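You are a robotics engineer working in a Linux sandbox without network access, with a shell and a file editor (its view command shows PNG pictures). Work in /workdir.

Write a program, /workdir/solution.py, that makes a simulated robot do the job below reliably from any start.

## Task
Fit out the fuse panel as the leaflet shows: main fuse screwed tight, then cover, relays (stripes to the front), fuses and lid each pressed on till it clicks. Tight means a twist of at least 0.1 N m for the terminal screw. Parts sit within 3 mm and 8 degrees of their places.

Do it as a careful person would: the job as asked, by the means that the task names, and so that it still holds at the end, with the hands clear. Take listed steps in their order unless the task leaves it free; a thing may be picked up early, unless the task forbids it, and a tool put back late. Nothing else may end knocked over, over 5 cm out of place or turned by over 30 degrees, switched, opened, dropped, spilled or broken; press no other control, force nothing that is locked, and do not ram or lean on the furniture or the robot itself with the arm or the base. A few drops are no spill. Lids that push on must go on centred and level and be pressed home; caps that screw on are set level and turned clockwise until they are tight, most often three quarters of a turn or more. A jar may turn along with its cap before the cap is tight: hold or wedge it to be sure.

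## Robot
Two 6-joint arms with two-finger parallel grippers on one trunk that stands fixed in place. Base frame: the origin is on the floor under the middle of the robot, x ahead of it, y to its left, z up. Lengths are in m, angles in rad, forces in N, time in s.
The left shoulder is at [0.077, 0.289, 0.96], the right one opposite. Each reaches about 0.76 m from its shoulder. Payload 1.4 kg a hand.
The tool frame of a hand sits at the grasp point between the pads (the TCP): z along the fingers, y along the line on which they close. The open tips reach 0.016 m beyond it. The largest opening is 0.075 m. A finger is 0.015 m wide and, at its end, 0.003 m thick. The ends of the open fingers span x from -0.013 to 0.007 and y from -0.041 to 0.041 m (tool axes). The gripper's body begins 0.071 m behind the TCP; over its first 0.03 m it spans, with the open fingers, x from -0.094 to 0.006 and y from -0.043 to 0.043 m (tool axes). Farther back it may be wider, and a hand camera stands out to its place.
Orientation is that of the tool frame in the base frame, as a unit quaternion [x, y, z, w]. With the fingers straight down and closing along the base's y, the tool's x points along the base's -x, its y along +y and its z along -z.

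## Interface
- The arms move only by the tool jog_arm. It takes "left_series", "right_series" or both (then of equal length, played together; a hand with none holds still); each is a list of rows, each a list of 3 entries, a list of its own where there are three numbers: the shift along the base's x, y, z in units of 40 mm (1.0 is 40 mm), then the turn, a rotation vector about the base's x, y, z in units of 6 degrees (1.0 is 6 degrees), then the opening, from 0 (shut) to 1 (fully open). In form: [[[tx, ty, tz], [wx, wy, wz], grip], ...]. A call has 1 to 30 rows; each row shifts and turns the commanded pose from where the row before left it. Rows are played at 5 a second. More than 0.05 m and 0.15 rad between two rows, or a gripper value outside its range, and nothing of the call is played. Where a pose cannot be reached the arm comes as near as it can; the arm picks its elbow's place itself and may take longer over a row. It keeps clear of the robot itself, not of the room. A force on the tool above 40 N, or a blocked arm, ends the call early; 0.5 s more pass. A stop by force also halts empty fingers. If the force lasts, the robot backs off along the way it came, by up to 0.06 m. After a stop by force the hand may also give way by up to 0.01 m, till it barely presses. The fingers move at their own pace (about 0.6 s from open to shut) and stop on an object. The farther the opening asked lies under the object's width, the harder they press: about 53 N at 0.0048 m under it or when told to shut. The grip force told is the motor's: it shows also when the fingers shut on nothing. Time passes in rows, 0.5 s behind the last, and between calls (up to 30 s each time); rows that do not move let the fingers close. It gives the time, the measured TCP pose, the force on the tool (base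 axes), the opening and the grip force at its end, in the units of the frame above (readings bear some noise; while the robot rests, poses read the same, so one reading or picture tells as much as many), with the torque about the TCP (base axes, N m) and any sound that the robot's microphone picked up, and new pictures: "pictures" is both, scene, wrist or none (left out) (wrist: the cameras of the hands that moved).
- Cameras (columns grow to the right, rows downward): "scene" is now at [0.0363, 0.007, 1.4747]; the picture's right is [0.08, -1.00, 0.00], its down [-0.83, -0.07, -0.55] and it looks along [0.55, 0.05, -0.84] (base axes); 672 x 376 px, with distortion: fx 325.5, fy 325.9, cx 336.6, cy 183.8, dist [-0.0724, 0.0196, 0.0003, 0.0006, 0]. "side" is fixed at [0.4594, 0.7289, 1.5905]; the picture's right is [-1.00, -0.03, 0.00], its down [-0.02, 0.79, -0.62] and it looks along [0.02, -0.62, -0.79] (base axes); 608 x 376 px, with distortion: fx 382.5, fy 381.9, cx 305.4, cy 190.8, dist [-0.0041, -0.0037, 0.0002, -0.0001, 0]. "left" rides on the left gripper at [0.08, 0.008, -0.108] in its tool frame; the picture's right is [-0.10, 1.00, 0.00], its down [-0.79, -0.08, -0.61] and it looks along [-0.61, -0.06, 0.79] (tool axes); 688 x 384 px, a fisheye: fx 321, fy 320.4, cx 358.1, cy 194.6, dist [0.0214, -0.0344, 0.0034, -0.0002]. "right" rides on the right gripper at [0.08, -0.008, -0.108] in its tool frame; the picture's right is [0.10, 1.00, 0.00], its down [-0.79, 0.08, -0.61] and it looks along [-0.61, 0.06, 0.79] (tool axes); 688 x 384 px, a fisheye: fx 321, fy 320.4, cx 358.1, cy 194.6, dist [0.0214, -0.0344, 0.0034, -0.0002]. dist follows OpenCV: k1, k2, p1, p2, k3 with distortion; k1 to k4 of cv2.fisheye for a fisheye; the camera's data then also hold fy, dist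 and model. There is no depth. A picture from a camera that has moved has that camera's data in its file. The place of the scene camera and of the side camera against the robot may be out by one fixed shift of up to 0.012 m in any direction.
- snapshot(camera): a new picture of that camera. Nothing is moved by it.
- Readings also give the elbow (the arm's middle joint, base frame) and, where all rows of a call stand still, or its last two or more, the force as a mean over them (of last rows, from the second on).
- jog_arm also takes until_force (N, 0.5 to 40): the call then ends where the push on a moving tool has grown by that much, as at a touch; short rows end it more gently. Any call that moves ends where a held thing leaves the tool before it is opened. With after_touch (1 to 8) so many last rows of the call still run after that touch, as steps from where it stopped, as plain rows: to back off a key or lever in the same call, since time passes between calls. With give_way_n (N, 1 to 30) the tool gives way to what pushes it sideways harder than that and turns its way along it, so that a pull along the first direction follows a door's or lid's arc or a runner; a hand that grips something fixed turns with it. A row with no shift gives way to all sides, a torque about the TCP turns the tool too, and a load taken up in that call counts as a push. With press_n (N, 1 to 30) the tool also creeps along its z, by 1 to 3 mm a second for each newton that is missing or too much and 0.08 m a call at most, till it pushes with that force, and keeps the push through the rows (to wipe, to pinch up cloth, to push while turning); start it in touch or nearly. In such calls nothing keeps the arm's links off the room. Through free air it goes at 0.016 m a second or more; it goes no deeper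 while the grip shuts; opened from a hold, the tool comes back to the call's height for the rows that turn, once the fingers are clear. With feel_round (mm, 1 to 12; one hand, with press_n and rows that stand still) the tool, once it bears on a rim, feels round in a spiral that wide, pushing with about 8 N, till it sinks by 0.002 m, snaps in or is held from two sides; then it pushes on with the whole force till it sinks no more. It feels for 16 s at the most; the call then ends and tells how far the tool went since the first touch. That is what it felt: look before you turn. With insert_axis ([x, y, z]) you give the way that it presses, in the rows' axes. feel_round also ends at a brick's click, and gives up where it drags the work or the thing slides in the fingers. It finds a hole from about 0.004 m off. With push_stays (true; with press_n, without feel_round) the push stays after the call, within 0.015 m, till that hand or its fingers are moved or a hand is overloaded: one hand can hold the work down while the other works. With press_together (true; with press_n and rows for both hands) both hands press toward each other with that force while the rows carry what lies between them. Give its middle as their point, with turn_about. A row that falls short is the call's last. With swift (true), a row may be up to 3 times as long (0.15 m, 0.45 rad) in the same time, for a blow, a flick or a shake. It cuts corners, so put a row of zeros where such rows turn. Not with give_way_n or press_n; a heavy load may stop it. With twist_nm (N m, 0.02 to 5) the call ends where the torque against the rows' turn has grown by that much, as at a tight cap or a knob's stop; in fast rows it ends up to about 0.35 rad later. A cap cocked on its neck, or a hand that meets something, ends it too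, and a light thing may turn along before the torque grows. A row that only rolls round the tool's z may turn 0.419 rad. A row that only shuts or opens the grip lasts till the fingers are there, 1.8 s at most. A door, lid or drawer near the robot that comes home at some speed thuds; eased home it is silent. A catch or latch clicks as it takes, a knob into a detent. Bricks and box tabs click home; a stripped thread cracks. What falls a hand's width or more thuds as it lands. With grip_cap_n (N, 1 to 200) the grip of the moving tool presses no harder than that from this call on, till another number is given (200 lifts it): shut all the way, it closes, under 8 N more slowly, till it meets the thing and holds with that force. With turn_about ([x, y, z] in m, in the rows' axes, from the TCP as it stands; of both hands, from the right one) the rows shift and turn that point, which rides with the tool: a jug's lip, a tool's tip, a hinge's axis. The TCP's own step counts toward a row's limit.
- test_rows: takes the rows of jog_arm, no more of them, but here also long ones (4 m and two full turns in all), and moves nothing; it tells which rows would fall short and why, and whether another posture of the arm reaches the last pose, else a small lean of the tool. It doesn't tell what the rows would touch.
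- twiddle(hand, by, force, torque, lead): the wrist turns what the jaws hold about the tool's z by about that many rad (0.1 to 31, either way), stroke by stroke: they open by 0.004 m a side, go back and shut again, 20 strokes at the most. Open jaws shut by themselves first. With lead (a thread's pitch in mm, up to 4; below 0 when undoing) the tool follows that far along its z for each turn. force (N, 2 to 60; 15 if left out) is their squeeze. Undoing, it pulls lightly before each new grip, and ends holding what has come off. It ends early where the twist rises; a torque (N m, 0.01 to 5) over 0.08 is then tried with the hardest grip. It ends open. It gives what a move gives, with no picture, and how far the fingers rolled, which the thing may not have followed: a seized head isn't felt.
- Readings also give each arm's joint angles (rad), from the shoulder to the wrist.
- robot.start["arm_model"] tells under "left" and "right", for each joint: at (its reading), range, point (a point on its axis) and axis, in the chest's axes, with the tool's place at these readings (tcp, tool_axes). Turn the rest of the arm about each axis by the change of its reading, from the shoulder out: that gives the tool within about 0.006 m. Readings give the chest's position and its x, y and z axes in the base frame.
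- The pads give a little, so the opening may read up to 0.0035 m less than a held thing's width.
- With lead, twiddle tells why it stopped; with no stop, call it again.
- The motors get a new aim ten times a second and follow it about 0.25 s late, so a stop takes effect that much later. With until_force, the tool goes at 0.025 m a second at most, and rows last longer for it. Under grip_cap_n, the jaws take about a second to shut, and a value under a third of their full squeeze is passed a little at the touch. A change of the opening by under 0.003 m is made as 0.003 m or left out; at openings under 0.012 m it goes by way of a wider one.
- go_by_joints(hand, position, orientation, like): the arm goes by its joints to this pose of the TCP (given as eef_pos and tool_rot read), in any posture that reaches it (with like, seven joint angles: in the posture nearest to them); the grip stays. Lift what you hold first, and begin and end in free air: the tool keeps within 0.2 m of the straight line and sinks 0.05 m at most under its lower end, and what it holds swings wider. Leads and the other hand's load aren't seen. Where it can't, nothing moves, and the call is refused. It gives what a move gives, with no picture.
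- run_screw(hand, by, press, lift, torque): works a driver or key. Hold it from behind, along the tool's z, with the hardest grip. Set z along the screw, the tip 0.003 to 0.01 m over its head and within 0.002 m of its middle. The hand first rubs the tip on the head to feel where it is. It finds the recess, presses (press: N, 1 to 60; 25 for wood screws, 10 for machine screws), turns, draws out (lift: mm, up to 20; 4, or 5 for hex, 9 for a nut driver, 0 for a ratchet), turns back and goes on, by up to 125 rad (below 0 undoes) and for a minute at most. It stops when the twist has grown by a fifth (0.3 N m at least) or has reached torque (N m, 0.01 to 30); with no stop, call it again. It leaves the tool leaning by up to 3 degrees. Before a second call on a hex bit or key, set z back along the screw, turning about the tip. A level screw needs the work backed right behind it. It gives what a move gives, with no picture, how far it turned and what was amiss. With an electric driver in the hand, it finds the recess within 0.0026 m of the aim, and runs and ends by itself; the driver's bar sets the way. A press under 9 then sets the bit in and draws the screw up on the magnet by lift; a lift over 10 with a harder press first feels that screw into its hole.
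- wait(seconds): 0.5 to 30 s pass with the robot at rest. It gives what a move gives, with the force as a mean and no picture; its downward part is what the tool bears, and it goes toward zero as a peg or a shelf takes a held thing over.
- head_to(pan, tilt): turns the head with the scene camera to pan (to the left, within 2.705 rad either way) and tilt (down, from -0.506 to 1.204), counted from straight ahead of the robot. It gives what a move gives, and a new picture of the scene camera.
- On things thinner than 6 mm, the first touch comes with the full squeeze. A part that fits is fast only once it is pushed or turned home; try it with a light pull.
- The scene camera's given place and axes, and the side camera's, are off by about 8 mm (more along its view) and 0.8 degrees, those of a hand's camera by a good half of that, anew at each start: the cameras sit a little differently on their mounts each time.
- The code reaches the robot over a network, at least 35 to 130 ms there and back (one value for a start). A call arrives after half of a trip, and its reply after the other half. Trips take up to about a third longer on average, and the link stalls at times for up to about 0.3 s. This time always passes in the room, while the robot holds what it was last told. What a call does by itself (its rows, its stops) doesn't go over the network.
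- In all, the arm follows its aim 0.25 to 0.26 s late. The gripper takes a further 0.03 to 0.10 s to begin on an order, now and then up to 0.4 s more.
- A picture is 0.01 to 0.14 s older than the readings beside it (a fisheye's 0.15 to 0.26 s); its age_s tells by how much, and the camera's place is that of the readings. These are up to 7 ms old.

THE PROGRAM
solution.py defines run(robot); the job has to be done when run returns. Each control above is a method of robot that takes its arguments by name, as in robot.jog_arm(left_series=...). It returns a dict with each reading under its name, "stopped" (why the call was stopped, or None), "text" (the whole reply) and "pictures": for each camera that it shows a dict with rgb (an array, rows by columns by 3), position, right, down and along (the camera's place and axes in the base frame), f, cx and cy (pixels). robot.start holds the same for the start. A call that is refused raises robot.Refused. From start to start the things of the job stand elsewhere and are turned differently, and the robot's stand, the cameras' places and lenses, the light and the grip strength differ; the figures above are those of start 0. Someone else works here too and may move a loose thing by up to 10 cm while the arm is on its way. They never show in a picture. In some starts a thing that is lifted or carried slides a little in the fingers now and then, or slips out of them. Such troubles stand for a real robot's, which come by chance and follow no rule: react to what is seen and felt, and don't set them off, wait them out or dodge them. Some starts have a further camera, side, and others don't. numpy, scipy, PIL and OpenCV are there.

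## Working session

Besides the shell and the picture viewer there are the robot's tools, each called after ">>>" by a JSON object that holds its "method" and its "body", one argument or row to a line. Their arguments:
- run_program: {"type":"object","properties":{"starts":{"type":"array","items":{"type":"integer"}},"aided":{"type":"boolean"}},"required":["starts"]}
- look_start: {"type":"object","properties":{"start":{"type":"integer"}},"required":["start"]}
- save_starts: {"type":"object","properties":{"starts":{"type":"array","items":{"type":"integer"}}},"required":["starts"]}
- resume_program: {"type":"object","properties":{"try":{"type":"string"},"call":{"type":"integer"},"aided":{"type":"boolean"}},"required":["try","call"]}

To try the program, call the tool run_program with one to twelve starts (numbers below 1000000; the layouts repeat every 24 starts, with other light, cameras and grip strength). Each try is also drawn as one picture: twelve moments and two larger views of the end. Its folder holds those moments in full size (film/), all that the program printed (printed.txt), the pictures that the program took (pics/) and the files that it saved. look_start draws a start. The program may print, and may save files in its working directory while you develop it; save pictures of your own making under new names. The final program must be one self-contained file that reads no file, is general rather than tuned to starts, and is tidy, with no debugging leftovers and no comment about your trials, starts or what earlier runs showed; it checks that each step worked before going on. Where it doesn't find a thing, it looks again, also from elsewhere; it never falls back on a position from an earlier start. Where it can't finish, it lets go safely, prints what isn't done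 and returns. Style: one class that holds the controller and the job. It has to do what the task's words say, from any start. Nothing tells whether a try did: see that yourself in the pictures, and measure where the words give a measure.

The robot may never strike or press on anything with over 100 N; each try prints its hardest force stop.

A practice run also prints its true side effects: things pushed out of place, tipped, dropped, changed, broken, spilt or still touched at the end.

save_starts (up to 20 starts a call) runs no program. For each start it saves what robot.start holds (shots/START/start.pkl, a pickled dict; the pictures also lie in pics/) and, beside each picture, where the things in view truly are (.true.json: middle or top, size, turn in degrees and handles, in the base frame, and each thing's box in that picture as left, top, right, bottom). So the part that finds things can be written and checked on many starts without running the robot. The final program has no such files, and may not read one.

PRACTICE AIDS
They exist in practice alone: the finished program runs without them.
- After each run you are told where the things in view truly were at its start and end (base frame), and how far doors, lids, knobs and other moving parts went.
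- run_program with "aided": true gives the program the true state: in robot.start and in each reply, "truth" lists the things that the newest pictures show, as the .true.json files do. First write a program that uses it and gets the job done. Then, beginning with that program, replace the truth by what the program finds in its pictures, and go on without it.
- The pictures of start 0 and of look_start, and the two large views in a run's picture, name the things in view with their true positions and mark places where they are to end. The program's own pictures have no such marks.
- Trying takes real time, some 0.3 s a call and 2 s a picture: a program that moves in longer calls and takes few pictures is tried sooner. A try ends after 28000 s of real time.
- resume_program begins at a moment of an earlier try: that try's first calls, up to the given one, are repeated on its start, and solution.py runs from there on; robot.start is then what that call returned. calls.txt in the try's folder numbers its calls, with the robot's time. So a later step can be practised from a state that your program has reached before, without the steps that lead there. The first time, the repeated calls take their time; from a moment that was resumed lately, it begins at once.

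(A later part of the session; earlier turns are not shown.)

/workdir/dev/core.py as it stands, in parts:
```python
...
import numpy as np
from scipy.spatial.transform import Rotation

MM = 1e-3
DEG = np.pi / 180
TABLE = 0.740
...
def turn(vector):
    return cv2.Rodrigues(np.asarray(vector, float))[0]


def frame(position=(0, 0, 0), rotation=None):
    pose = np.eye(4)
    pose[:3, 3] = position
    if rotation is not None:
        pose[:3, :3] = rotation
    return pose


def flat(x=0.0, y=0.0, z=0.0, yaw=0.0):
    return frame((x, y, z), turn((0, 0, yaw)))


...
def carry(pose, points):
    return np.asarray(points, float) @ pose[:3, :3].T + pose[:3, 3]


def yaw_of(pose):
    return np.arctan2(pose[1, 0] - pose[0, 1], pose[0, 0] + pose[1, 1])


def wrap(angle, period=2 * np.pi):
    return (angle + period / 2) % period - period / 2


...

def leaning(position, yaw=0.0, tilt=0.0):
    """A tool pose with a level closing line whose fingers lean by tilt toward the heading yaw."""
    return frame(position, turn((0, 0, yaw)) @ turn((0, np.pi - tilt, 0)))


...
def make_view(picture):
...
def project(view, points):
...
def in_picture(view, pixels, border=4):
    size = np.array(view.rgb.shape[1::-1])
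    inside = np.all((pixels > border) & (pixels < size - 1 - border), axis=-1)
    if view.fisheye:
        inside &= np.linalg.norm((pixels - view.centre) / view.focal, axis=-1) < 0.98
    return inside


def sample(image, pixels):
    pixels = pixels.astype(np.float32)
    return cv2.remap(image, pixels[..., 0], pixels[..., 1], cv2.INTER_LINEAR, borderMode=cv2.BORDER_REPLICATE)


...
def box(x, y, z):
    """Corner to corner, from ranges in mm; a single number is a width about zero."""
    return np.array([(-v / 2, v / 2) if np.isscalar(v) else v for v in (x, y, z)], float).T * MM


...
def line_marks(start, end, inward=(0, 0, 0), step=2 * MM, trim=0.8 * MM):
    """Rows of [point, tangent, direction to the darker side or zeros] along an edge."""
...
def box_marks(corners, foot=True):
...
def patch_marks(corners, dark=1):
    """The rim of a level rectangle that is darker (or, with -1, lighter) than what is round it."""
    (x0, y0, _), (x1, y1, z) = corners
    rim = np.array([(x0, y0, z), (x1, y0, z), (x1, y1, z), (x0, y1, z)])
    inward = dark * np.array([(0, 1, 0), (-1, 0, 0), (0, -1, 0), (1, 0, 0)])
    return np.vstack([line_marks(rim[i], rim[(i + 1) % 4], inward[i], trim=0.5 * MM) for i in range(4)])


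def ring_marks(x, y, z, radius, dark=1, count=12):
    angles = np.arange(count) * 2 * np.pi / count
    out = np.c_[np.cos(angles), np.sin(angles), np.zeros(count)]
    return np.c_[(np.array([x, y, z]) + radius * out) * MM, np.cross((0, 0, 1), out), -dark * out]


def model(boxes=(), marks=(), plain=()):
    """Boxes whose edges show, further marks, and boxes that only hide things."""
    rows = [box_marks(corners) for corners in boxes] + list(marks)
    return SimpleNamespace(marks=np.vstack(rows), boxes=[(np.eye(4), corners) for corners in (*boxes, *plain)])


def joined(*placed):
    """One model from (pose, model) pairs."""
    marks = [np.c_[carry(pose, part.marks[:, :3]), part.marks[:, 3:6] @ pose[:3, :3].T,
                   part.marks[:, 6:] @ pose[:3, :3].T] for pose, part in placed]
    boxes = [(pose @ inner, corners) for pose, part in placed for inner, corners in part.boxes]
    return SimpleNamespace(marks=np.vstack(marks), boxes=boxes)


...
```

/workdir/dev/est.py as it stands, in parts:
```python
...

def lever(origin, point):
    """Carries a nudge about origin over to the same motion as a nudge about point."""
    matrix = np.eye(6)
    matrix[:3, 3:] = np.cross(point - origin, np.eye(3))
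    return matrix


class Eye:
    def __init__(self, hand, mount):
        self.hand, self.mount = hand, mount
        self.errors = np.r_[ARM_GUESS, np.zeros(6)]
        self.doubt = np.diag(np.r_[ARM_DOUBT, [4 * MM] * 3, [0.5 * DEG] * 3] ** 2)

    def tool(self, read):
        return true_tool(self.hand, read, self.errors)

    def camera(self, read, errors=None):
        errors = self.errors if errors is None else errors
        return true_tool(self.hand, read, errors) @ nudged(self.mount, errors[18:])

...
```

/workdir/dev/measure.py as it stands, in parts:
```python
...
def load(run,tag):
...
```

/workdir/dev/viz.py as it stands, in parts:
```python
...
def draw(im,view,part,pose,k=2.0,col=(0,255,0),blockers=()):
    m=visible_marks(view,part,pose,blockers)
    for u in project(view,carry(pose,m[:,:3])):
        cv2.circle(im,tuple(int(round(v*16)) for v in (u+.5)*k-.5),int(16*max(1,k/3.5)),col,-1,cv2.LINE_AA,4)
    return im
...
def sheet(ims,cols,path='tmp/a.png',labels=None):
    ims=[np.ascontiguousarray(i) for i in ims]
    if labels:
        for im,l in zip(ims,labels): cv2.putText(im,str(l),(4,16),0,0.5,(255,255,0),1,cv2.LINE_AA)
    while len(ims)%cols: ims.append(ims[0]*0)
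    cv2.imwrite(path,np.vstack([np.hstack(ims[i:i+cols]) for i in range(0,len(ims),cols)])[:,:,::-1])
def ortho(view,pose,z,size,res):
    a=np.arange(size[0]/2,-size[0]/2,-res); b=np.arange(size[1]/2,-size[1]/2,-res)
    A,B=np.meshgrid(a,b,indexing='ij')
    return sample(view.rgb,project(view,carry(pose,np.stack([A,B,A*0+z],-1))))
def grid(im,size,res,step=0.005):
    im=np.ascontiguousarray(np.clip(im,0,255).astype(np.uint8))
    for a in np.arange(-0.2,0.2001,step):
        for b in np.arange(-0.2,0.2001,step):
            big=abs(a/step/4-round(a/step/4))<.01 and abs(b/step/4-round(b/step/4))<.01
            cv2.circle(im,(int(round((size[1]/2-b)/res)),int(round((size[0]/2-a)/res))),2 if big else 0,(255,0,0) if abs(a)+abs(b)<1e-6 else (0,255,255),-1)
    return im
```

```bash
cd /workdir; cat > tmp/t15.py <<'E'
import sys; sys.path.insert(0,'/workdir/dev')
from measure import *
ims=[]
for s in(1,2,3,4,5,7):
    r=pickle.load(open(f'runs/008_start{s}/log.pkl','rb'))[-1]
    v=make_view(r['pictures']['scene'])
    ims.append(grid(ortho(v,flat(0.62,0),0.76,(0.72,1.2),0.0018),(0.72,1.2),0.0018,0.1))
sheet(ims,2)
E
python tmp/t15.py
```

```text
(no output)
```

View /workdir/tmp/a.png

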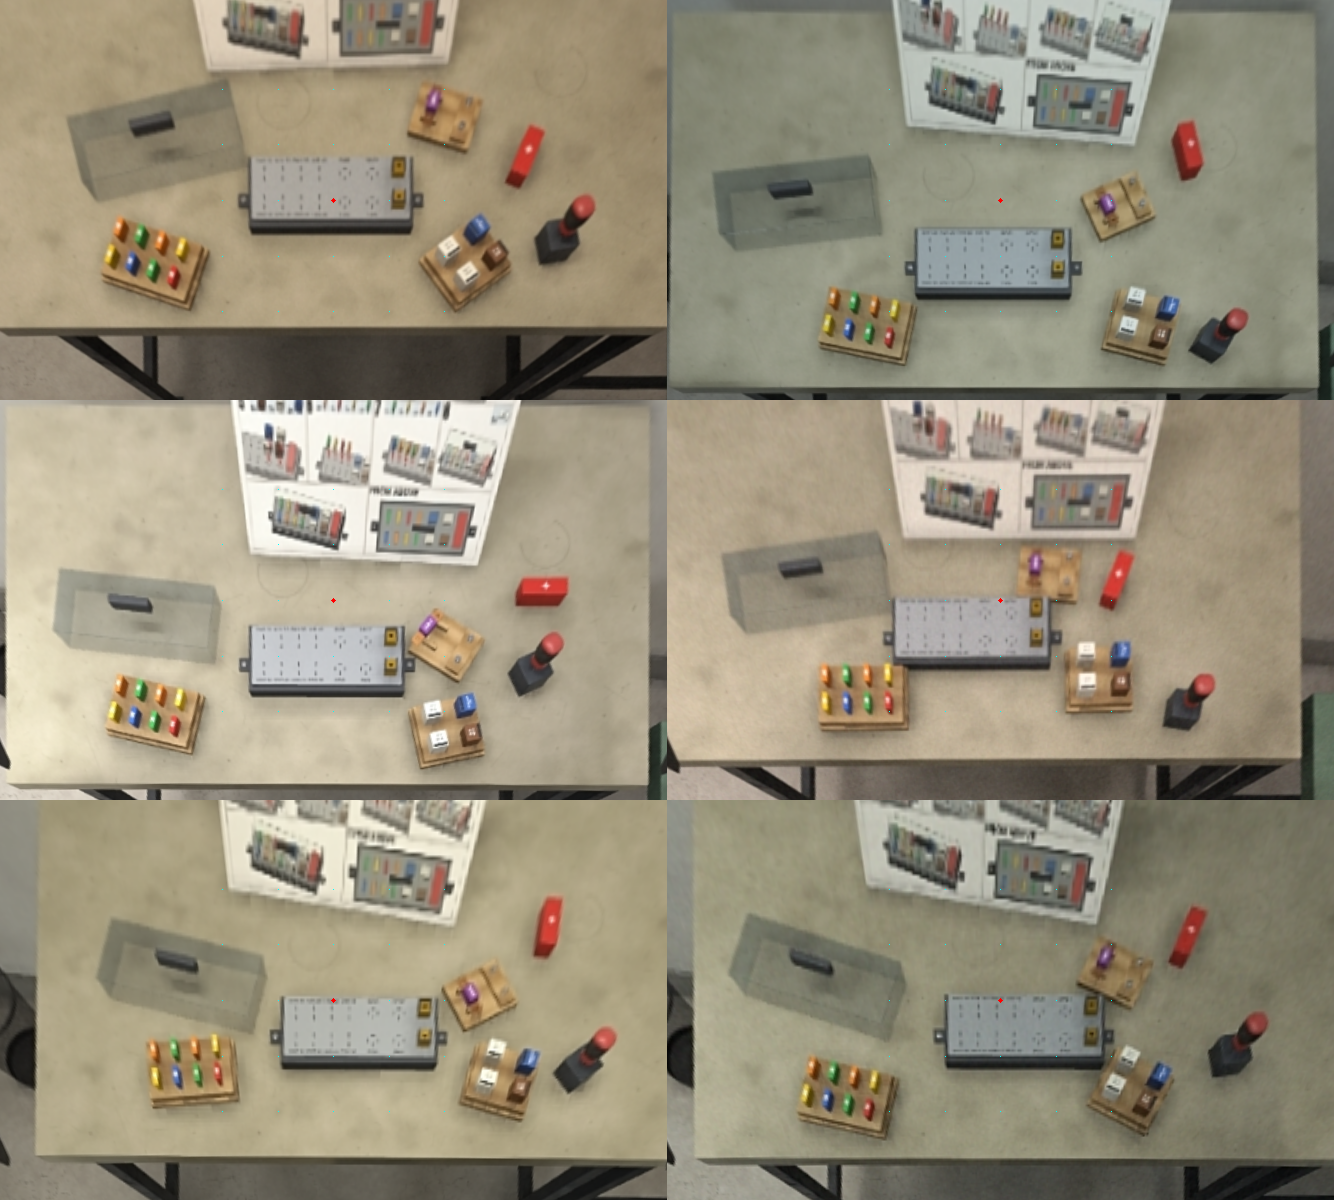

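```bash
cd /workdir; cat > tmp/t16.py <<'E'
import sys; sys.path.insert(0,'/workdir/dev'); sys.path.insert(0,'/workdir/tmp')
from measure import *
from est import *
from collections import defaultdict
def table(v):
    A,B=np.meshgrid(np.arange(0.35,0.85,0.01),np.arange(-0.5,0.5,0.01)); P=np.stack([A,B,A*0+0.74],-1); u=project(v,P)
    c=sample(v.rgb,u)[in_picture(v,u)]
    m=np.median(c,0)
    return m,c
def feat(c,t):
    n=(c+2)/(t+2); s=n.sum(-1); a=(n[...,0]-n[...,1])/s*1.5; b=(n[...,0]+n[...,1]-2*n[...,2])/s*0.866
    return np.array([np.degrees(np.arctan2(b,a)),np.hypot(a,b),n.max(-1)])
D=defaultdict(list)
for s in range(12):
    r=pickle.load(open(f'runs/008_start{s}/log.pkl','rb'))[-1]
    v=make_view(r['pictures']['scene']); t,_=table(v); print(t,end=' ')
    T=r['truth']; fs=[x for x in T if x['name'].endswith(' fuse') and 'main' not in x['name']]
    best=(0,)
    for dx in np.arange(-.03,.03,.001):
        for dy in np.arange(-.03,.03,.001):
            c=sample(v.rgb,project(v,np.array([[np.array(x['centre'])+[dx,dy,0.017] for x in fs]]))); sc=np.sort(feat(c,t)[1].ravel()).sum()
            if sc>best[0]: best=(sc,dx,dy)
    print(np.array(best[1:])*1e3)
    for x in T:
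        p=np.array([x['centre'][0]+best[1],x['centre'][1]+best[2],x['foot_top_z'][1]]); R=turn((0,0,x['yaw']*DEG))
        if 'relay' in x['name']: p+=R@[0,0.0,0]
        if x['name']=='main fuse': p+=R@[0,-0.008,0]
        if 'cover' in x['name']: p+=R@[0,0.025,0]
        D[x['name']].append(feat(sample(v.rgb,project(v,p[None,None]))[0,0],t))
for k,a in D.items(): a=np.array(a); print(k,len(a),np.percentile(a,[5,50,95],axis=0).T.round(2).tolist())
E
python tmp/t16.py
```

```text
[172.17 158.68 132.35] [13.  5.]
[160.6  144.1  114.09] [-2.  5.]
[143.68 144.91 126.25] [-15.  -1.]
[184.56 173.45 152.31] [-13.  -5.]
[166.34 151.64 127.93] [-20. -11.]
[175.04 164.65 133.12] [-16. -10.]
[175.42 154.93 122.32] [-11.   0.]
[132.37 128.   107.4 ] [-9. -3.]
[171.66 158.92 139.41] [ 2. -2.]
[178.49 164.75 137.53] [-18. -20.]
[142.34 127.97 105.43] [-4.  2.]
[161.22 144.06 115.7 ] [-22.  -5.]
main fuse 12 [[-54.16, 21.81, 61.27], [0.13, 0.24, 0.31], [0.55, 0.79, 1.08]]
green fuse 24 [[133.4, 140.49, 150.42], [0.37, 0.45, 0.62], [0.45, 0.5, 0.61]]
yellow fuse 24 [[75.82, 78.49, 79.81], [0.54, 0.66, 0.8], [0.6, 0.78, 0.88]]
red fuse 12 [[34.4, 37.12, 40.69], [0.61, 0.8, 0.89], [0.64, 0.69, 0.83]]
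orange fuse 24 [[55.26, 57.66, 58.87], [0.65, 0.77, 0.95], [0.62, 0.72, 0.79]]
blue fuse 12 [[-102.74, -101.08, -98.54], [0.42, 0.5, 0.55], [0.57, 0.65, 0.77]]
blue relay 12 [[-106.24, -104.6, -45.87], [0.16, 0.41, 0.51], [0.52, 1.11, 1.39]]
white relay 24 [[-112.89, -106.15, 49.56], [0.02, 0.07, 0.11], [0.72, 0.96, 1.78]]
brown relay 12 [[40.39, 48.83, 57.38], [0.13, 0.16, 0.41], [0.43, 0.65, 0.85]]
terminal cover 12 [[27.2, 29.93, 31.39], [0.41, 0.6, 0.73], [1.04, 1.16, 1.23]]
fuse panel lid 7 [[-115.26, -105.68, -98.18], [0.05, 0.08, 0.13], [0.34, 0.38, 0.53]]
fuse holder 3 [[-147.04, 148.76, 176.4], [0.21, 0.21, 0.21], [0.98, 1.27, 1.3]]
terminal screw 10 [[58.88, 63.01, 64.11], [0.11, 0.15, 0.21], [0.8, 1.05, 1.12]]
stubby screwdriver 4 [[24.17, 28.27, 31.41], [0.32, 0.39, 0.4], [0.71, 0.94, 1.05]]
```

```bash
cd /workdir; python - <<'E'
s=open('dev/core.py').read()
s=s.replace("from scipy.spatial.transform import Rotation","from scipy.spatial import ConvexHull\nfrom scipy.spatial.transform import Rotation")
s=s.replace('''def leaning(''','''def lever(origin, point):
    """Turns a nudge about origin into the same motion as a nudge about point."""
    matrix = np.eye(6)
    matrix[:3, 3:] = np.cross(np.eye(3), point - origin).T
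    return matrix


def spread(shift, angle, axes=np.eye(3)):
    """The covariance of a nudge, from its sizes in mm and degrees along the given axes."""
    both = np.kron(np.eye(2), axes)
    return both @ np.diag(np.r_[np.ones(3) * shift * MM, np.ones(3) * angle * DEG] ** 2) @ both.T


def raised(pose, height):
    return flat(z=height) @ pose


def leaning(''')
s=s.replace('''def model(boxes=(), marks=(), plain=()):
    """Boxes whose edges show, further marks, and boxes that only hide things."""
    rows = [box_marks(corners) for corners in boxes] + list(marks)
    return SimpleNamespace(marks=np.vstack(rows), boxes=[(np.eye(4), corners) for corners in (*boxes, *plain)])
''','''def painted(colour, corners, counts=(4, 2, 2), weight=1.0, inset=1.2 * MM):
    """Spots (colour, point, weight) spread through a box."""
    inset = np.minimum(inset, (corners[1] - corners[0]) / 2)
    lines = [np.linspace(high, low, n) for low, high, n in zip(corners[0] + inset, corners[1] - inset, counts)]
    points = np.stack(np.meshgrid(*lines), axis=-1).reshape(-1, 3)
    return [(colour, point, weight / len(points)) for point in points]


def model(boxes=(), marks=(), plain=(), spots=()):
    """Boxes whose edges show, further marks, boxes that only fill space, and spots of colour."""
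    rows = [box_marks(corners) for corners in boxes] + list(marks)
    return SimpleNamespace(marks=np.vstack(rows + [np.zeros((0, 9))]), spots=list(spots),
                           boxes=[(np.eye(4), corners) for corners in (*boxes, *plain)])
''')
s=s.replace('''    return SimpleNamespace(marks=np.vstack(marks), boxes=boxes)
''','''    spots = [(colour, carry(pose, point), weight) for pose, part in placed for colour, point, weight in part.spots]
    return SimpleNamespace(marks=np.vstack(marks), boxes=boxes, spots=spots)
''')
s+='''

# ---------------------------------------------------------------- finding things by colour
# Hue and its width in degrees, then the ranges of saturation and brightness, all against the table's colour.
COLOURS = {
    "red": (32, 13, 0.38, 9, 0.15, 9), "orange": (55, 11, 0.5, 9, 0.2, 9), "yellow": (80, 12, 0.42, 9, 0.2, 9),
    "green": (148, 35, 0.2, 9, 0.1, 9), "blue": (-102, 22, 0.28, 9, 0.15, 9), "purple": (-45, 30, 0.22, 9, 0.15, 9),
    "brown": (44, 14, 0.2, 0.75, 0.1, 0.85), "wood": (60, 18, 0.11, 0.5, 0.45, 9), "white": (-105, 60, 0.04, 0.25, 0.9, 9),
    "grey": (-105, 40, 0.07, 0.3, 0.55, 9), "dark": (0, 1e4, -1, 0.45, 0.01, 0.45), "pale": (0, 1e4, -1, 0.16, 0.6, 9),
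    "table": (0, 1e4, -1, 0.06, 0.7, 1.35),
}


def table_colour(view):
    grid = np.stack(np.meshgrid(np.arange(0.3, 0.9, 0.01), np.arange(-0.55, 0.55, 0.01), TABLE), axis=-1)[:, :, 0]
    pixels = project(view, grid)
    colours = sample(view.rgb, pixels)[in_picture(view, pixels)] + 1
    green, blue = colours[:, 1] / colours[:, 0], colours[:, 2] / colours[:, 0]
    beige = (colours[:, 0] > 70) & (green > 0.83) & (green < 1.06) & (blue / green > 0.72) & (blue / green < 0.93)
    return np.median(colours[beige], axis=0) if beige.sum() > 20 else np.array([165.0, 152.0, 127.0])


def likeness(view, colour, rgb=None):
    """How well, from 0 to 1, each pixel of the picture (or each of the given colours) has the named colour."""
    ratio = ((view.rgb if rgb is None else rgb) + 2) / table_colour(view).astype(np.float32)
    red, green, blue = np.moveaxis(ratio, -1, 0) / ratio.sum(-1)
    across, up = 1.5 * (red - green), 0.866 * (red + green - 2 * blue)
    hue, width, low, high, dim, bright = COLOURS[colour]
    strength, light = np.hypot(across, up), ratio.max(-1)
    inside = np.minimum.reduce([(strength - low) / (0.4 * abs(low)), (high - strength) / (0.4 * high),
                                (light - dim) / (0.3 * dim), (bright - light) / (0.3 * bright)])
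    return np.clip(inside + 0.5, 0, 1) * np.exp(-(wrap(np.arctan2(up, across) / DEG - hue, 360) / width) ** 4)


def search(view, part, around, span, yaws, cell):
    """The level pose within span of around at which the part's spots meet their colours best, and how well."""
    radius = int(max(np.hypot(*point[:2]) for _, point, _ in part.spots) / cell) + 1
    steps = (np.ones(2) * span / cell).astype(int)
    xs, ys = (around[k, 3] + cell * np.arange(-n - radius, n + radius + 1) for k, n in enumerate(steps))
    spots = [(colour, round(point[2] + around[2, 3], 3), point, weight) for colour, point, weight in part.spots]
    images = {colour: likeness(view, colour).astype(np.float32) for colour in {spot[0] for spot in spots}}
    maps = {}
    for height in {spot[1] for spot in spots}:
        grid = np.stack(np.meshgrid(xs, ys, height, indexing="ij"), axis=-1)[:, :, 0]
        pixels = project(view, grid)
        seen = in_picture(view, pixels) & (sample(view.shade, pixels) < 0.5)
        for colour in {spot[0] for spot in spots if spot[1] == height}:
            maps[colour, height] = np.where(seen, sample(images[colour], pixels), np.float32(0.3))
    best, pose = -1.0, around
    for yaw in yaws:
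        score, rotation = np.zeros(2 * steps + 1, np.float32), turn((0, 0, yaw))
        for colour, height, point, weight in spots:
            i, j = radius + np.round(rotation[:2] @ point / cell).astype(int)
            score += np.float32(weight) * maps[colour, height][i:i + score.shape[0], j:j + score.shape[1]]
        score = cv2.GaussianBlur(score, (0, 0), 0.8)
        if score.max() > best:
            i, j = np.unravel_index(score.argmax(), score.shape)
            best, pose = score.max(), flat(xs[radius + i], ys[radius + j], around[2, 3], yaw)
    return pose, best / sum(spot[3] for spot in spots)


# ---------------------------------------------------------------- the hand
FULL_OPENING = 75 * MM
FINGER_PROFILE = [(16, -6, 2.7), (-11, -33, 7.4), (-45, -67, 21.5), (-60, -82, 25.0)]  # z, far x, thickness


def finger_corners(opening, side, levels):
    return np.array([(x, side * (opening / MM / 2 + y), z) for z, far, thick in levels
                     for x in (6, far) for y in (0, thick)]) * MM


def finger_model(opening):
    """The outline of the fingers as the hand's camera sees it."""
    marks = []
    for side in (1, -1):
        tip, knee, shoulder, inner, heel, back = (
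            np.array([x, side * (opening / MM / 2 + y), z]) * MM for x, y, z in
            ((6, 2.64, 16), (6, 7.35, -10.95), (6, 21.5, -45), (6, 0, 16), (-6, 0, 16), (-46, 1.75, -30)))
        marks += [line_marks(tip, knee, (0, -side, 0), 1.5 * MM, 1.5 * MM),
                  line_marks(knee, shoulder, (0, -side, 0), trim=1.5 * MM),
                  line_marks(heel, back, (0, side, 0), trim=2 * MM),
                  line_marks(inner, heel, (0, side, 0), 1.5 * MM, 1.5 * MM),
                  line_marks(inner, tip, (0, 0, -1), 0.6 * MM, 0.5 * MM)]
    return model(marks=marks)


def hand_hulls(opening):
    """The corners of the convex pieces that make up the fingers and the gripper's body."""
    fingers = [finger_corners(opening, side, FINGER_PROFILE[k:k + 2]) for side in (1, -1) for k in range(3)]
    return fingers + [np.array([(x, y, z) for x in (-94, 10) for y in (-62, 62) for z in (-101, -57)]) * MM]


def hull_solid(points, grown=0.0):
    planes = np.unique(ConvexHull(points).equations.round(6), axis=0)
    return np.c_[planes[:, :3], grown - planes[:, 3]]
'''
open('dev/core.py','w').write(s)
E
cat > dev/models.py <<'E'
from core import *


# ---------------------------------------------------------------- the things of the job (sizes in mm)
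PLATE = TABLE + 28 * MM


def panel_model():
    marks = [patch_marks(box((x + dx - 4.1, x + dx + 4.1), (y - 0.9, y + 0.9), 0))
             for y in (112, 81, 50, 19) for x in (24, -24) for dx in (8.2, -8.2)]
    marks += [patch_marks(box((x + dx - a, x + dx + a), (y + dy - b, y + dy + b), 0))
              for y in (-24, -70) for x in (24, -24)
              for dx, dy, a, b in ((7.9, 0, 0.9, 3.3), (-8, 0, 3.3, 0.9), (0, 8.4, 3.3, 0.9), (0, -8.4, 3.3, 0.9))]
    posts = [box(x, (-123.8, -102.1), (0, 14.3)) for x in ((15.9, 36.8), (-36.8, -15.9))]
    rims = [box(sorted(side * np.array(x)), y, (14.4, 17)) for side in (1, -1) for x, y in
            (((15.9, 36.8), (-123.8, -121.4)), ((15.9, 36.8), (-104.5, -102.1)), ((34.4, 36.8), (-123.8, -102.1)))]
    spots = painted("grey", box(100, (-98, 132), 0), (4, 9, 1), 2) + painted("dark", box(115, 279, (-9, -9)), (2, 9, 1))
    spots += painted("dark", box(90, 279, (-9, -9)), (4, 2, 1))
    spots += [spot for post in posts for spot in painted("yellow", post, (2, 2, 2), 0.5, 4 * MM)]
    return model([box(117.4, 281.2, (-28.1, -8.4)), *posts], marks + [patch_marks(box(104, 268, 0), -1)],
                 [box(104, 268, (-8.4, 0)), *rims], spots)


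def rack_model(length):
    top = box(99.5, length - 10, (12, 26))
    return model([box(109.3, length, (0, 12)), top],
                 spots=painted("wood", top, (2, 6, 1), 1, 2 * MM) + painted("wood", top, (5, 2, 1), 1, 2 * MM))


def fuse_model(colour):
    body = box(27.2, 7.6, (0, 19.8))
    return model([body, box(28.8, 8.7, (19.8, 21.8))], plain=[box(24.4, 1, (-12.5, 0))],
                 spots=painted(colour, box(27.2, 7.6, (1, 21.8)), (3, 2, 2), 0.5))


def relay_model(colour):
    body = box(27.5, 27.5, (1.3, 26))
    return model([body], [patch_marks(box((-11.8, -7.4), 23.2, (26, 26)))], [box(22, 18, (-11, 1.3))],
                 painted(colour, box((-6, 13), 26, (26, 26)), (3, 3, 1)))


def main_fuse_model():
    body = box(27.8, 18.6, (-3.6, 10))
    return model([body, box((13.9, 34), 16.2, (0, 1)), box((-34, -13.9), 16.2, (0, 1))],
                 [ring_marks(x, 0, 1, 3.3, 0) for x in (25.5, -25.5)], spots=painted("purple", body, (4, 3, 2), 2))


def tray_model():
    board = box(89.6, (-80, 29.5), (0, 12))
    rests = [box(x, 27.4, (12, 20)) for x in ((16.1, 23.7), (-23.7, -16.1))]
    return model([board, box(79.2, (-71.9, -44.1), (12, 17.8)), *rests],
                 spots=painted("wood", board, (2, 6, 1), 1, 2 * MM) + painted("wood", board, (5, 2, 1), 1, 2 * MM))


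def screw_model():
    return model(plain=[box(9, 9, (0, 4.5)), box(5, 5, (-11.5, 0))])


def cover_model():
    body = box(81, 28.8, (0, 29.3))
    return model([body], spots=painted("red", body, (6, 3, 2)))


def lid_model():
    handle = box(12.3, 69.4, (46.3, 63.9))
    spots = painted("dark", handle, (2, 6, 2), 2) + painted("pale", box(0, 130, (55, 55)), (1, 2, 1), 1)
    spots += painted("pale", box(90, 240, (46, 46)), (2, 5, 1), 1)
    return model([handle], [box_marks(box(111, 275, (0, 46.3)))], spots=spots)


def driver_model():
    return model(plain=[box(50, 50, (0, 40)), box(40, 40, (40, 104))],
                 spots=painted("red", box(16, 16, (98, 98)), (3, 3, 1)) + painted("dark", box(34, 34, (5, 32)), (3, 3, 2)))


def leaflet_model():
    sheet = joined((frame(rotation=turn((0, 22 * DEG, 0))), model(plain=[box((0, 60), 450, (0, 420))])))
    sheet.spots = painted("white", box((5, 5), 410, 0), (1, 12, 1)) + painted("table", box((-12, -12), 410, 0), (1, 12, 1))
    sheet.spots += painted("white", box((20, 70), 415, 0), (3, 2, 1), 0.5) + painted("table", box((0, 50), 480, 0), (3, 2, 1), 0.5)
    return sheet
PANEL=panel_model()
E
cat > tmp/t17.py <<'E'
import sys,time; sys.path.insert(0,'/workdir/dev')
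from measure import *
from models import *
FR=joined((np.eye(4),rack_model(159.3)),*[(flat(x*.024,y*.036,.026),fuse_model(c)) for x,row in((1,"orange green orange yellow"),(-1,"yellow blue green red")) for y,c in zip((1.5,.5,-.5,-1.5),row.split())])
RR=joined((np.eye(4),rack_model(119.6)),*[(flat(x*.026,y*.03,.026,a*DEG),relay_model(c)) for x,y,a,c in((1,1,0,'white'),(-1,1,0,'white'),(1,-1,-90,'blue'),(-1,-1,90,'brown'))])
TR=joined((np.eye(4),tray_model()),(flat(0,0,.02),main_fuse_model()))
ALL=np.arange(-180,180,6)*DEG; HALF=np.arange(-90,90,5)*DEG
ims=[]
for s in range(12):
    r=pickle.load(open(f'runs/008_start{s}/log.pkl','rb'))[-1]
    v=make_view(r['pictures']['scene']); v.shade=np.zeros(v.rgb.shape[:2],np.float32); im=up(v,2,1.0); t=time.time(); out=[]
    for n,M,z,Y in(('panel',PANEL,PLATE,ALL),('fr',FR,TABLE,ALL),('rr',RR,TABLE,ALL),('tray',TR,TABLE,ALL),('cover',cover_model(),TABLE,HALF),('lid',lid_model(),TABLE,HALF),('drv',driver_model(),TABLE,[0]),('leaf',leaflet_model(),TABLE,np.arange(-30,30,2)*DEG)):
        P,sc=search(v,M,flat(0.58,0,z),np.array([0.33,0.56]),Y,0.003)
        out.append(f'{n} {P[0,3]:.3f} {P[1,3]:.3f} {yaw_of(P)/DEG:.0f} ({sc:.2f})')
        if len(M.marks): draw(im,v,M,P)
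        else: draw(im,v,joined(*[(a,model([b])) for a,b in M.boxes]),P,col=(255,0,255))
    print(s,round(time.time()-t,1),' | '.join(out)); ims.append(im[60:560,300:1100])
sheet(ims[:6],2)
E
python tmp/t17.py
```

```text
0 2.6 panel 0.586 0.069 0 (0.50) | fr 0.475 0.297 -6 (0.52) | rr 0.475 -0.138 12 (0.66) | tray 0.670 -0.117 0 (0.61) | cover 0.544 -0.333 0 (0.83) | lid 0.271 0.372 -10 (0.91) | drv 0.634 -0.366 0 (0.56) | leaf 0.802 0.153 -8 (0.99)
1 3.4 panel 0.628 0.006 0 (0.49) | fr 0.508 0.327 -18 (0.52) | rr 0.505 -0.237 36 (0.72) | tray 0.787 -0.177 -18 (0.64) | cover 0.703 -0.348 -20 (0.73) | lid 0.337 0.408 -15 (0.90) | drv 0.541 -0.408 0 (0.62) | leaf 0.886 0.009 2 (0.96)
2 3.4 panel 0.508 0.006 0 (0.49) | fr 0.394 0.240 -12 (0.52) | rr 0.394 -0.255 -18 (0.60) | tray 0.607 -0.192 24 (0.56) | cover 0.721 -0.342 0 (0.76) | lid 0.250 0.393 -5 (0.86) | drv 0.370 -0.387 0 (0.52) | leaf 0.760 -0.036 -6 (0.99)
3 3.3 panel 0.511 0.006 0 (0.48) | fr 0.415 0.324 -12 (0.48) | rr 0.385 -0.204 12 (0.67) | tray 0.571 -0.171 -36 (0.47) | cover 0.640 -0.378 -90 (0.80) | lid 0.250 0.354 -20 (0.85) | drv 0.487 -0.357 0 (0.57) | leaf 0.715 -0.057 -4 (0.99)
4 3.4 panel 0.559 0.054 0 (0.48) | fr 0.445 0.249 0 (0.52) | rr 0.478 -0.177 0 (0.68) | tray 0.676 -0.060 -6 (0.48) | cover 0.667 -0.213 -20 (0.64) | lid 0.256 0.357 -10 (0.89) | drv 0.262 -0.330 0 (0.50) | leaf 0.754 -0.042 0 (0.97)
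5 3.4 panel 0.562 -0.045 0 (0.50) | fr 0.490 0.255 6 (0.51) | rr 0.475 -0.300 -18 (0.60) | tray 0.625 -0.243 24 (0.54) | cover 0.757 -0.390 -20 (0.70) | lid 0.502 0.534 60 (0.90) | drv 0.496 -0.438 0 (0.51) | leaf 0.811 -0.012 -10 (0.99)
6 3.4 panel 0.508 0.009 0 (0.49) | fr 0.385 0.267 -18 (0.44) | rr 0.421 -0.207 -18 (0.63) | tray 0.631 -0.198 -36 (0.54) | cover 0.634 -0.339 0 (0.74) | lid 0.538 -0.408 80 (0.84) | drv 0.550 -0.405 0 (0.64) | leaf 0.718 0.078 10 (0.99)
7 3.4 panel 0.565 -0.042 0 (0.50) | fr 0.445 0.276 -12 (0.53) | rr 0.457 -0.234 -30 (0.64) | tray 0.691 -0.186 -30 (0.54) | cover 0.739 -0.339 -20 (0.69) | lid 0.487 0.546 -75 (0.95) | drv 0.523 -0.414 0 (0.61) | leaf 0.817 0.036 -10 (0.99)
8 3.4 panel 0.469 0.006 0 (0.51) | fr 0.361 0.279 0 (0.47) | rr 0.355 -0.219 12 (0.67) | tray 0.538 -0.171 -18 (0.54) | cover 0.442 -0.354 -30 (0.72) | lid 0.472 -0.426 75 (0.83) | drv 0.487 -0.426 0 (0.66) | leaf 0.670 -0.129 14 (0.95)
9 3.4 panel 0.553 0.099 0 (0.48) | fr 0.442 0.309 -6 (0.47) | rr 0.436 -0.174 0 (0.63) | tray 0.625 -0.120 -6 (0.47) | cover 0.721 -0.261 0 (0.66) | lid 0.250 0.378 -10 (0.91) | drv 0.262 -0.285 0 (0.50) | leaf 0.721 0.189 0 (0.97)
10 3.4 panel 0.523 0.060 0 (0.49) | fr 0.415 0.375 12 (0.57) | rr 0.436 -0.186 -12 (0.67) | tray 0.607 -0.129 -12 (0.57) | cover 0.625 -0.285 -45 (0.76) | lid 0.250 0.396 -45 (0.86) | drv 0.250 -0.375 0 (0.50) | leaf 0.727 0.072 -10 (1.00)
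11 3.4 panel 0.505 0.009 0 (0.50) | fr 0.409 0.321 18 (0.52) | rr 0.406 -0.189 -18 (0.65) | tray 0.592 -0.198 6 (0.60) | cover 0.655 -0.324 0 (0.77) | lid 0.529 -0.414 75 (0.83) | drv 0.547 -0.417 0 (0.63) | leaf 0.730 -0.039 16 (0.97)
```

View /workdir/tmp/a.png

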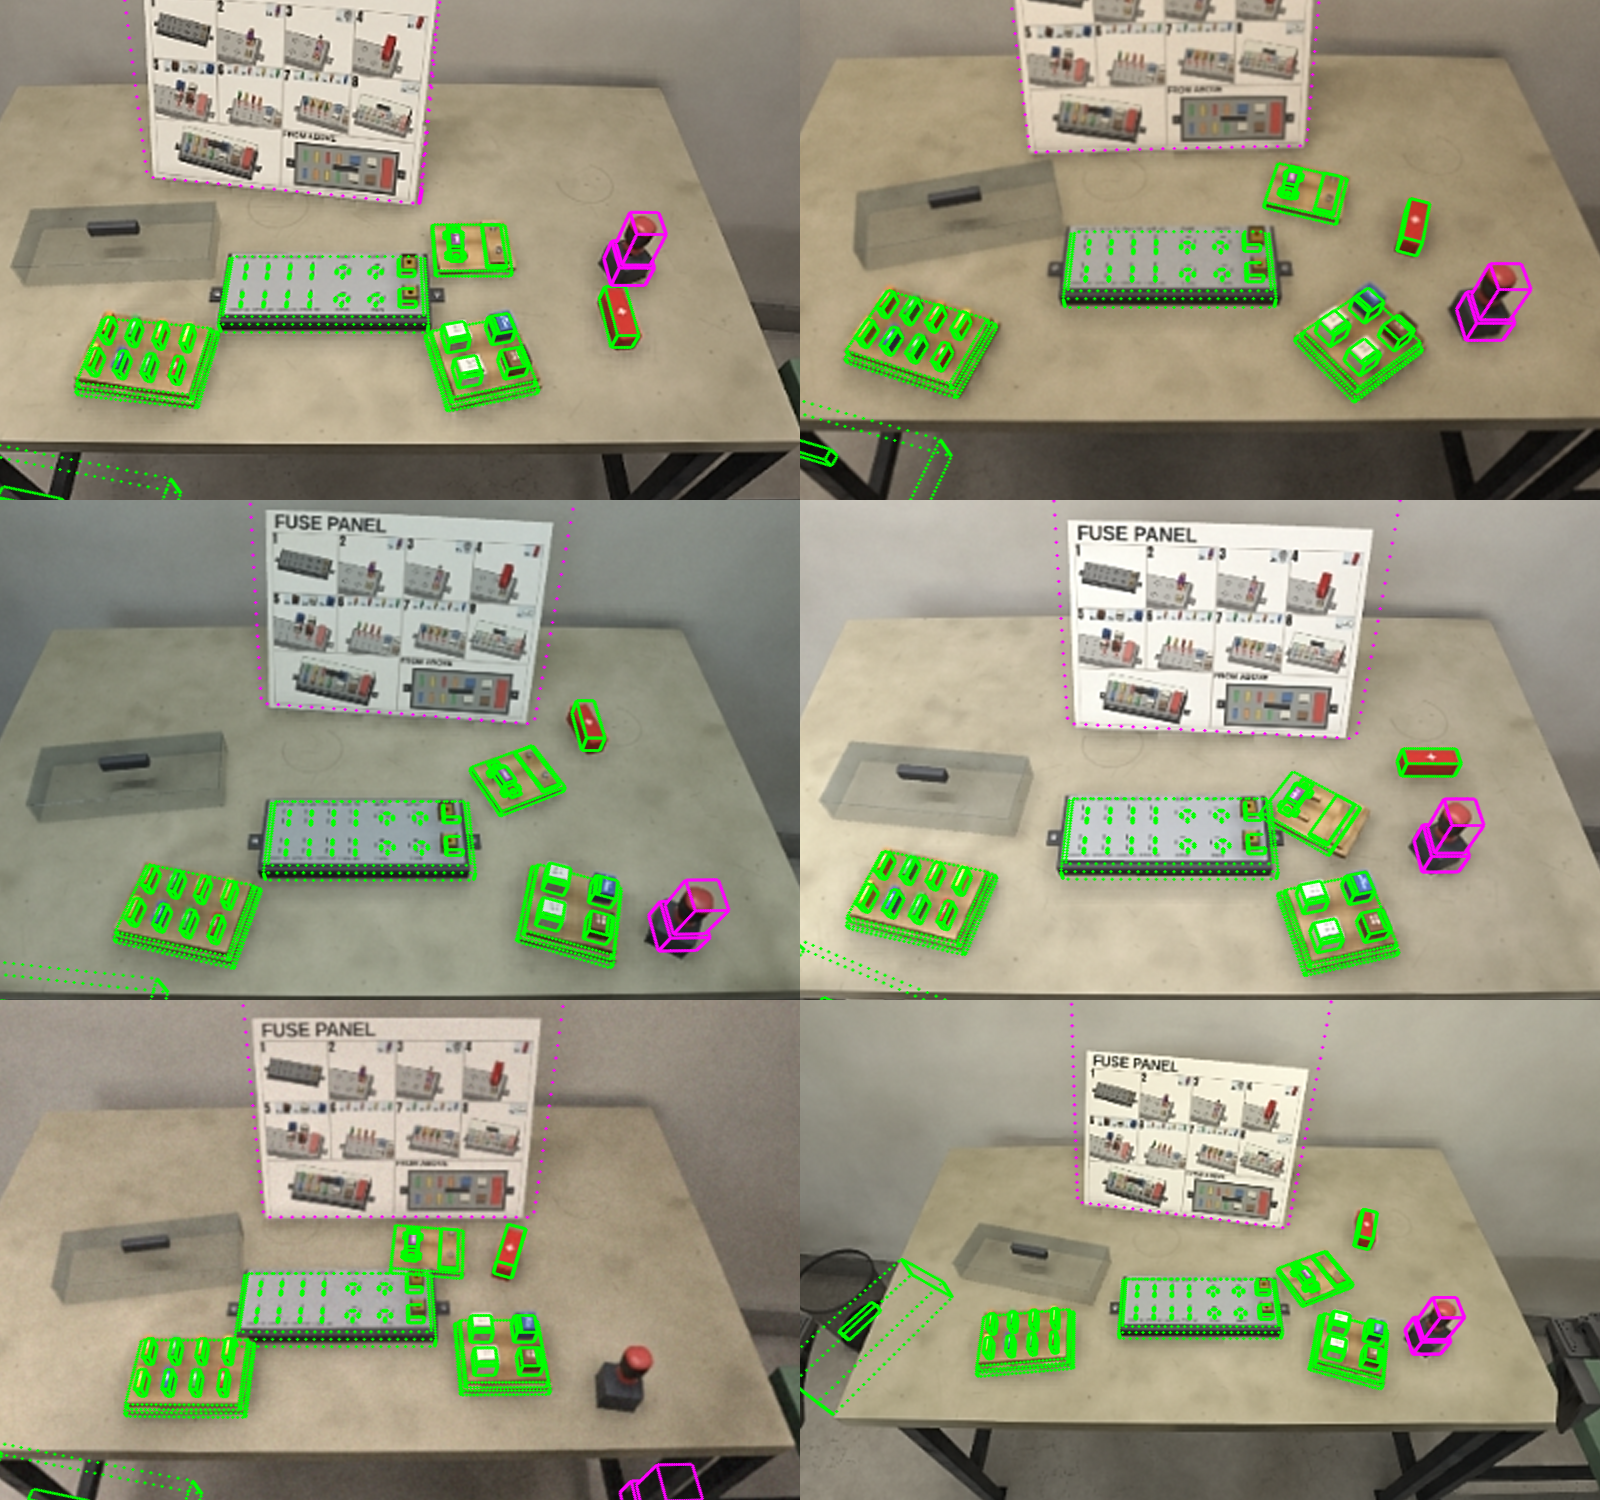

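```bash
cd /workdir; cat > tmp/t18.py <<'E'
import sys,time; sys.path.insert(0,'/workdir/dev')
from measure import *
from models import *
def feat(c,t):
    n=(c+2)/t; s=n.sum(-1); a=(n[...,0]-n[...,1])/s*1.5; b=(n[...,0]+n[...,1]-2*n[...,2])/s*0.866
    return np.array([np.degrees(np.arctan2(b,a)),np.hypot(a,b),n.max(-1)])
def stat(v,P,pts):
    u=project(v,carry(P,np.array(pts,float)*MM))[None]; ok=in_picture(v,u)[0]
    if not ok.any(): return np.zeros(3)
    return feat(np.median(sample(v.rgb,u)[0][ok],0),table_colour(v))
g=lambda xs,ys,z:[(x,y,z) for x in xs for y in ys]
for s in range(12):
    r=pickle.load(open(f'runs/008_start{s}/log.pkl','rb'))[-1]
    v=make_view(r['pictures']['scene']); v.shade=np.zeros(v.rgb.shape[:2],np.float32)
    P,_=search(v,PANEL,flat(0.58,0,PLATE),np.array([0.2,0.2]),[0],0.003)
    L,_=search(v,lid_model(),flat(0.63,0.33,TABLE),np.array([0.09,0.1]),np.arange(-30,30,5)*DEG,0.003)
    print(s,'plate',stat(v,P,g((-40,0,40),(-90,0,40,100),0)),'front',stat(v,P,g((-59,),(-90,0,40,100),-18)),'lid',stat(v,L,g((-30,0,30),(-100,-60,60,100),46)),'handle',stat(v,L,g((0,),(-20,0,20),60)),'out',stat(v,L,g((70,),(-100,0,100),46)))
for tag,pts in(('lid',[g((-30,0,30),(-100,-60,60,100),46),g((0,),(-20,0,20),64)]),('mf',[g((-10,10),(-7,7),27),g((-30,0,30),(-30,20),9.5)]),('relay',[g((30,),(30,40),52),g((36,),(-30,-40),52),g((-16,),(-30,-20),52),g((0,),(0,40),26)]),('fuse',[g((14,34),(54,),47.8),g((-14,-34),(54,),47.8),g((-14,-34),(-54,),47.8),g((0,),(0,40),26)]),('cover',[g((20,-20),(0,),29)])):
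    p,Ps=pickle.load(open(f'tmp/fit_{tag}.pkl','rb')); V=load('007_start16',tag)
    from est import *; E=pickle.load(open('tmp/eyes.pkl','rb'))['007_start16']
    for v,P in list(zip(V,Ps))[:3]:
        v.pose=E[v.hand].camera(v.read); print(tag,table_colour(v),*[stat(v,P,q) for q in pts])
res=pickle.load(open('tmp/panelposes.pkl','rb'))
for run in res:
    V=load(run,'cal')
    for i,CP in res[run][::12]:
        v=V[i]; P=v.pose@CP; print(run,i,table_colour(v),stat(v,P,g((-40,0,40),(-90,0,40,100),0)),stat(v,P,g((-56,),(-90,0,40,100),-8.4)),stat(v,P,g((-30,-20,20,30),(-118,-108),14)))
E
python tmp/t18.py
```

```text
0 plate [-105.57    0.12    1.34] front [63.19  0.02  0.2 ] lid [-127.74    0.02    0.89] handle [-103.17    0.1     0.35] out [-113.36    0.      1.01]
1 plate [-105.34    0.13    1.35] front [68.12  0.03  0.28] lid [-111.59    0.03    0.9 ] handle [-97.81   0.11   0.33] out [-124.6     0.01    1.06]
2 plate [-105.5     0.12    1.33] front [-159.31    0.03    0.27] lid [-127.67    0.02    0.78] handle [-107.73    0.14    0.34] out [90.98  0.    0.97]
3 plate [-106.43    0.12    1.33] front [-110.92    0.01    0.51] lid [-130.4     0.03    0.98] handle [-106.26    0.1     0.44] out [91.61  0.01  1.11]
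4 plate [-103.55    0.13    1.36] front [-95.75   0.02   0.62] lid [-123.67    0.03    0.93] handle [-109.02    0.07    0.37] out [128.96   0.     1.06]
5 plate [-103.92    0.13    1.33] front [-103.99    0.01    0.4 ] lid [-114.72    0.03    0.85] handle [-102.7     0.13    0.44] out [19.76  0.    0.99]
6 plate [-104.59    0.12    1.34] front [73.54  0.01  0.47] lid [-124.67    0.03    0.95] handle [-100.78    0.11    0.41] out [-97.43   0.01   1.11]
7 plate [-105.8     0.13    1.35] front [-129.28    0.04    0.32] lid [-132.82    0.02    0.97] handle [-105.2     0.1     0.43] out [114.45   0.01   1.15]
8 plate [-103.31    0.12    1.35] front [-112.34    0.01    0.63] lid [-121.39    0.03    0.97] handle [-96.47   0.1    0.42] out [71.36  0.01  1.09]
9 plate [-103.64    0.13    1.36] front [-108.15    0.02    0.72] lid [-115.27    0.03    0.92] handle [-104.9     0.14    0.51] out [-110.68    0.01    1.1 ]
10 plate [-104.98    0.13    1.37] front [-112.22    0.03    0.5 ] lid [-125.3     0.03    0.94] handle [-101.43    0.12    0.46] out [-122.25    0.01    1.1 ]
11 plate [-103.87    0.13    1.33] front [-96.32   0.02   0.57] lid [-116.37    0.03    0.91] handle [-105.04    0.12    0.46] out [151.23   0.     1.06]
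lid [117.5  103.86  86.  ] [-117.7     0.04    0.78] [-104.      0.14    0.46]
lid [118.12 104.09  86.73] [-124.09    0.03    0.82] [-102.93    0.15    0.44]
lid [126.09 111.28  93.  ] [-118.45    0.04    0.81] [-105.66    0.15    0.46]
mf [144.86 136.95 119.29] [-59.53   0.39   1.  ] [60.31  0.15  1.  ]
mf [124.94 117.69 102.43] [-59.38   0.4    1.15] [61.17  0.17  1.08]
mf [141.07 133.19 115.59] [-59.19   0.41   1.21] [58.05  0.15  1.14]
relay [132.83 125.2  109.  ] [-104.52    0.08    1.56] [-105.88    0.47    1.15] [49.11  0.27  0.55] [-36.34   0.02   1.07]
relay [138.56 132.   115.91] [-104.05    0.07    1.61] [-104.2     0.41    1.21] [43.48  0.21  0.64] [-30.12   0.02   1.16]
relay [151.45 144.16 125.51] [-104.33    0.08    1.22] [-103.67    0.35    1.22] [29.56  0.11  0.69] [46.64  0.08  0.79]
fuse [108.58  95.99  81.63] [59.77  0.74  1.65] [82.47  0.61  1.67] [28.87  0.71  1.4 ] [59.42  0.18  0.99]
fuse [124.9  110.49  92.  ] [57.9   0.69  1.41] [81.35  0.47  1.54] [26.73  0.6   1.26] [55.79  0.15  0.84]
fuse [108.34  95.06  79.16] [57.93  0.64  1.67] [0. 0. 0.] [28.54  0.76  1.39] [55.85  0.15  0.98]
cover [130.71 122.95 106.66] [27.95  0.61  0.9 ]
cover [139.09 131.23 114.44] [28.4   0.68  1.  ]
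cover [138.25 130.64 113.5 ] [29.6   0.73  1.03]
007_start16 0 [123.49 116.4  100.99] [-105.54    0.13    1.3 ] [-100.67    0.15    0.5 ] [76.24  0.44  0.58]
007_start16 13 [108.53  95.16  79.  ] [-105.49    0.14    1.24] [-101.14    0.16    0.59] [78.43  0.33  0.6 ]
006_start16 0 [158.51 150.3  131.38] [-85.84   0.02   0.22] [-107.36    0.14    0.6 ] [75.8   0.44  0.77]
006_start16 12 [154.88 146.25 127.69] [-105.75    0.13    1.25] [-105.67    0.15    0.48] [0. 0. 0.]
006_start16 25 [132.41 116.95  97.31] [-104.92    0.14    1.09] [-100.43    0.14    0.64] [67.42  0.07  0.46]
006_start16 41 [109.95  96.55  80.03] [-105.46    0.14    1.24] [-105.28    0.14    0.5 ] [75.51  0.29  0.53]
006_start1 1 [176.02 161.83 130.77] [-103.87    0.12    1.34] [-105.61    0.14    0.6 ] [74.88  0.51  0.9 ]
006_start1 38 [183.19 165.65 132.15] [-102.86    0.12    1.13] [-105.89    0.14    0.51] [83.41  0.26  0.46]
006_start10 0 [128.86 120.42 100.92] [-104.74    0.14    1.19] [-105.8     0.15    0.64] [76.84  0.43  1.09]
006_start10 15 [146.14 136.81 114.77] [-106.88    0.13    1.36] [-100.8     0.15    0.64] [76.29  0.47  0.95]
006_start10 28 [117.95 105.14  86.52] [-106.83    0.12    1.15] [-109.81    0.13    0.56] [78.96  0.35  0.53]
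006_start10 41 [129.74 116.83  94.13] [-103.68    0.13    1.16] [0. 0. 0.] [75.61  0.34  0.5 ]
```

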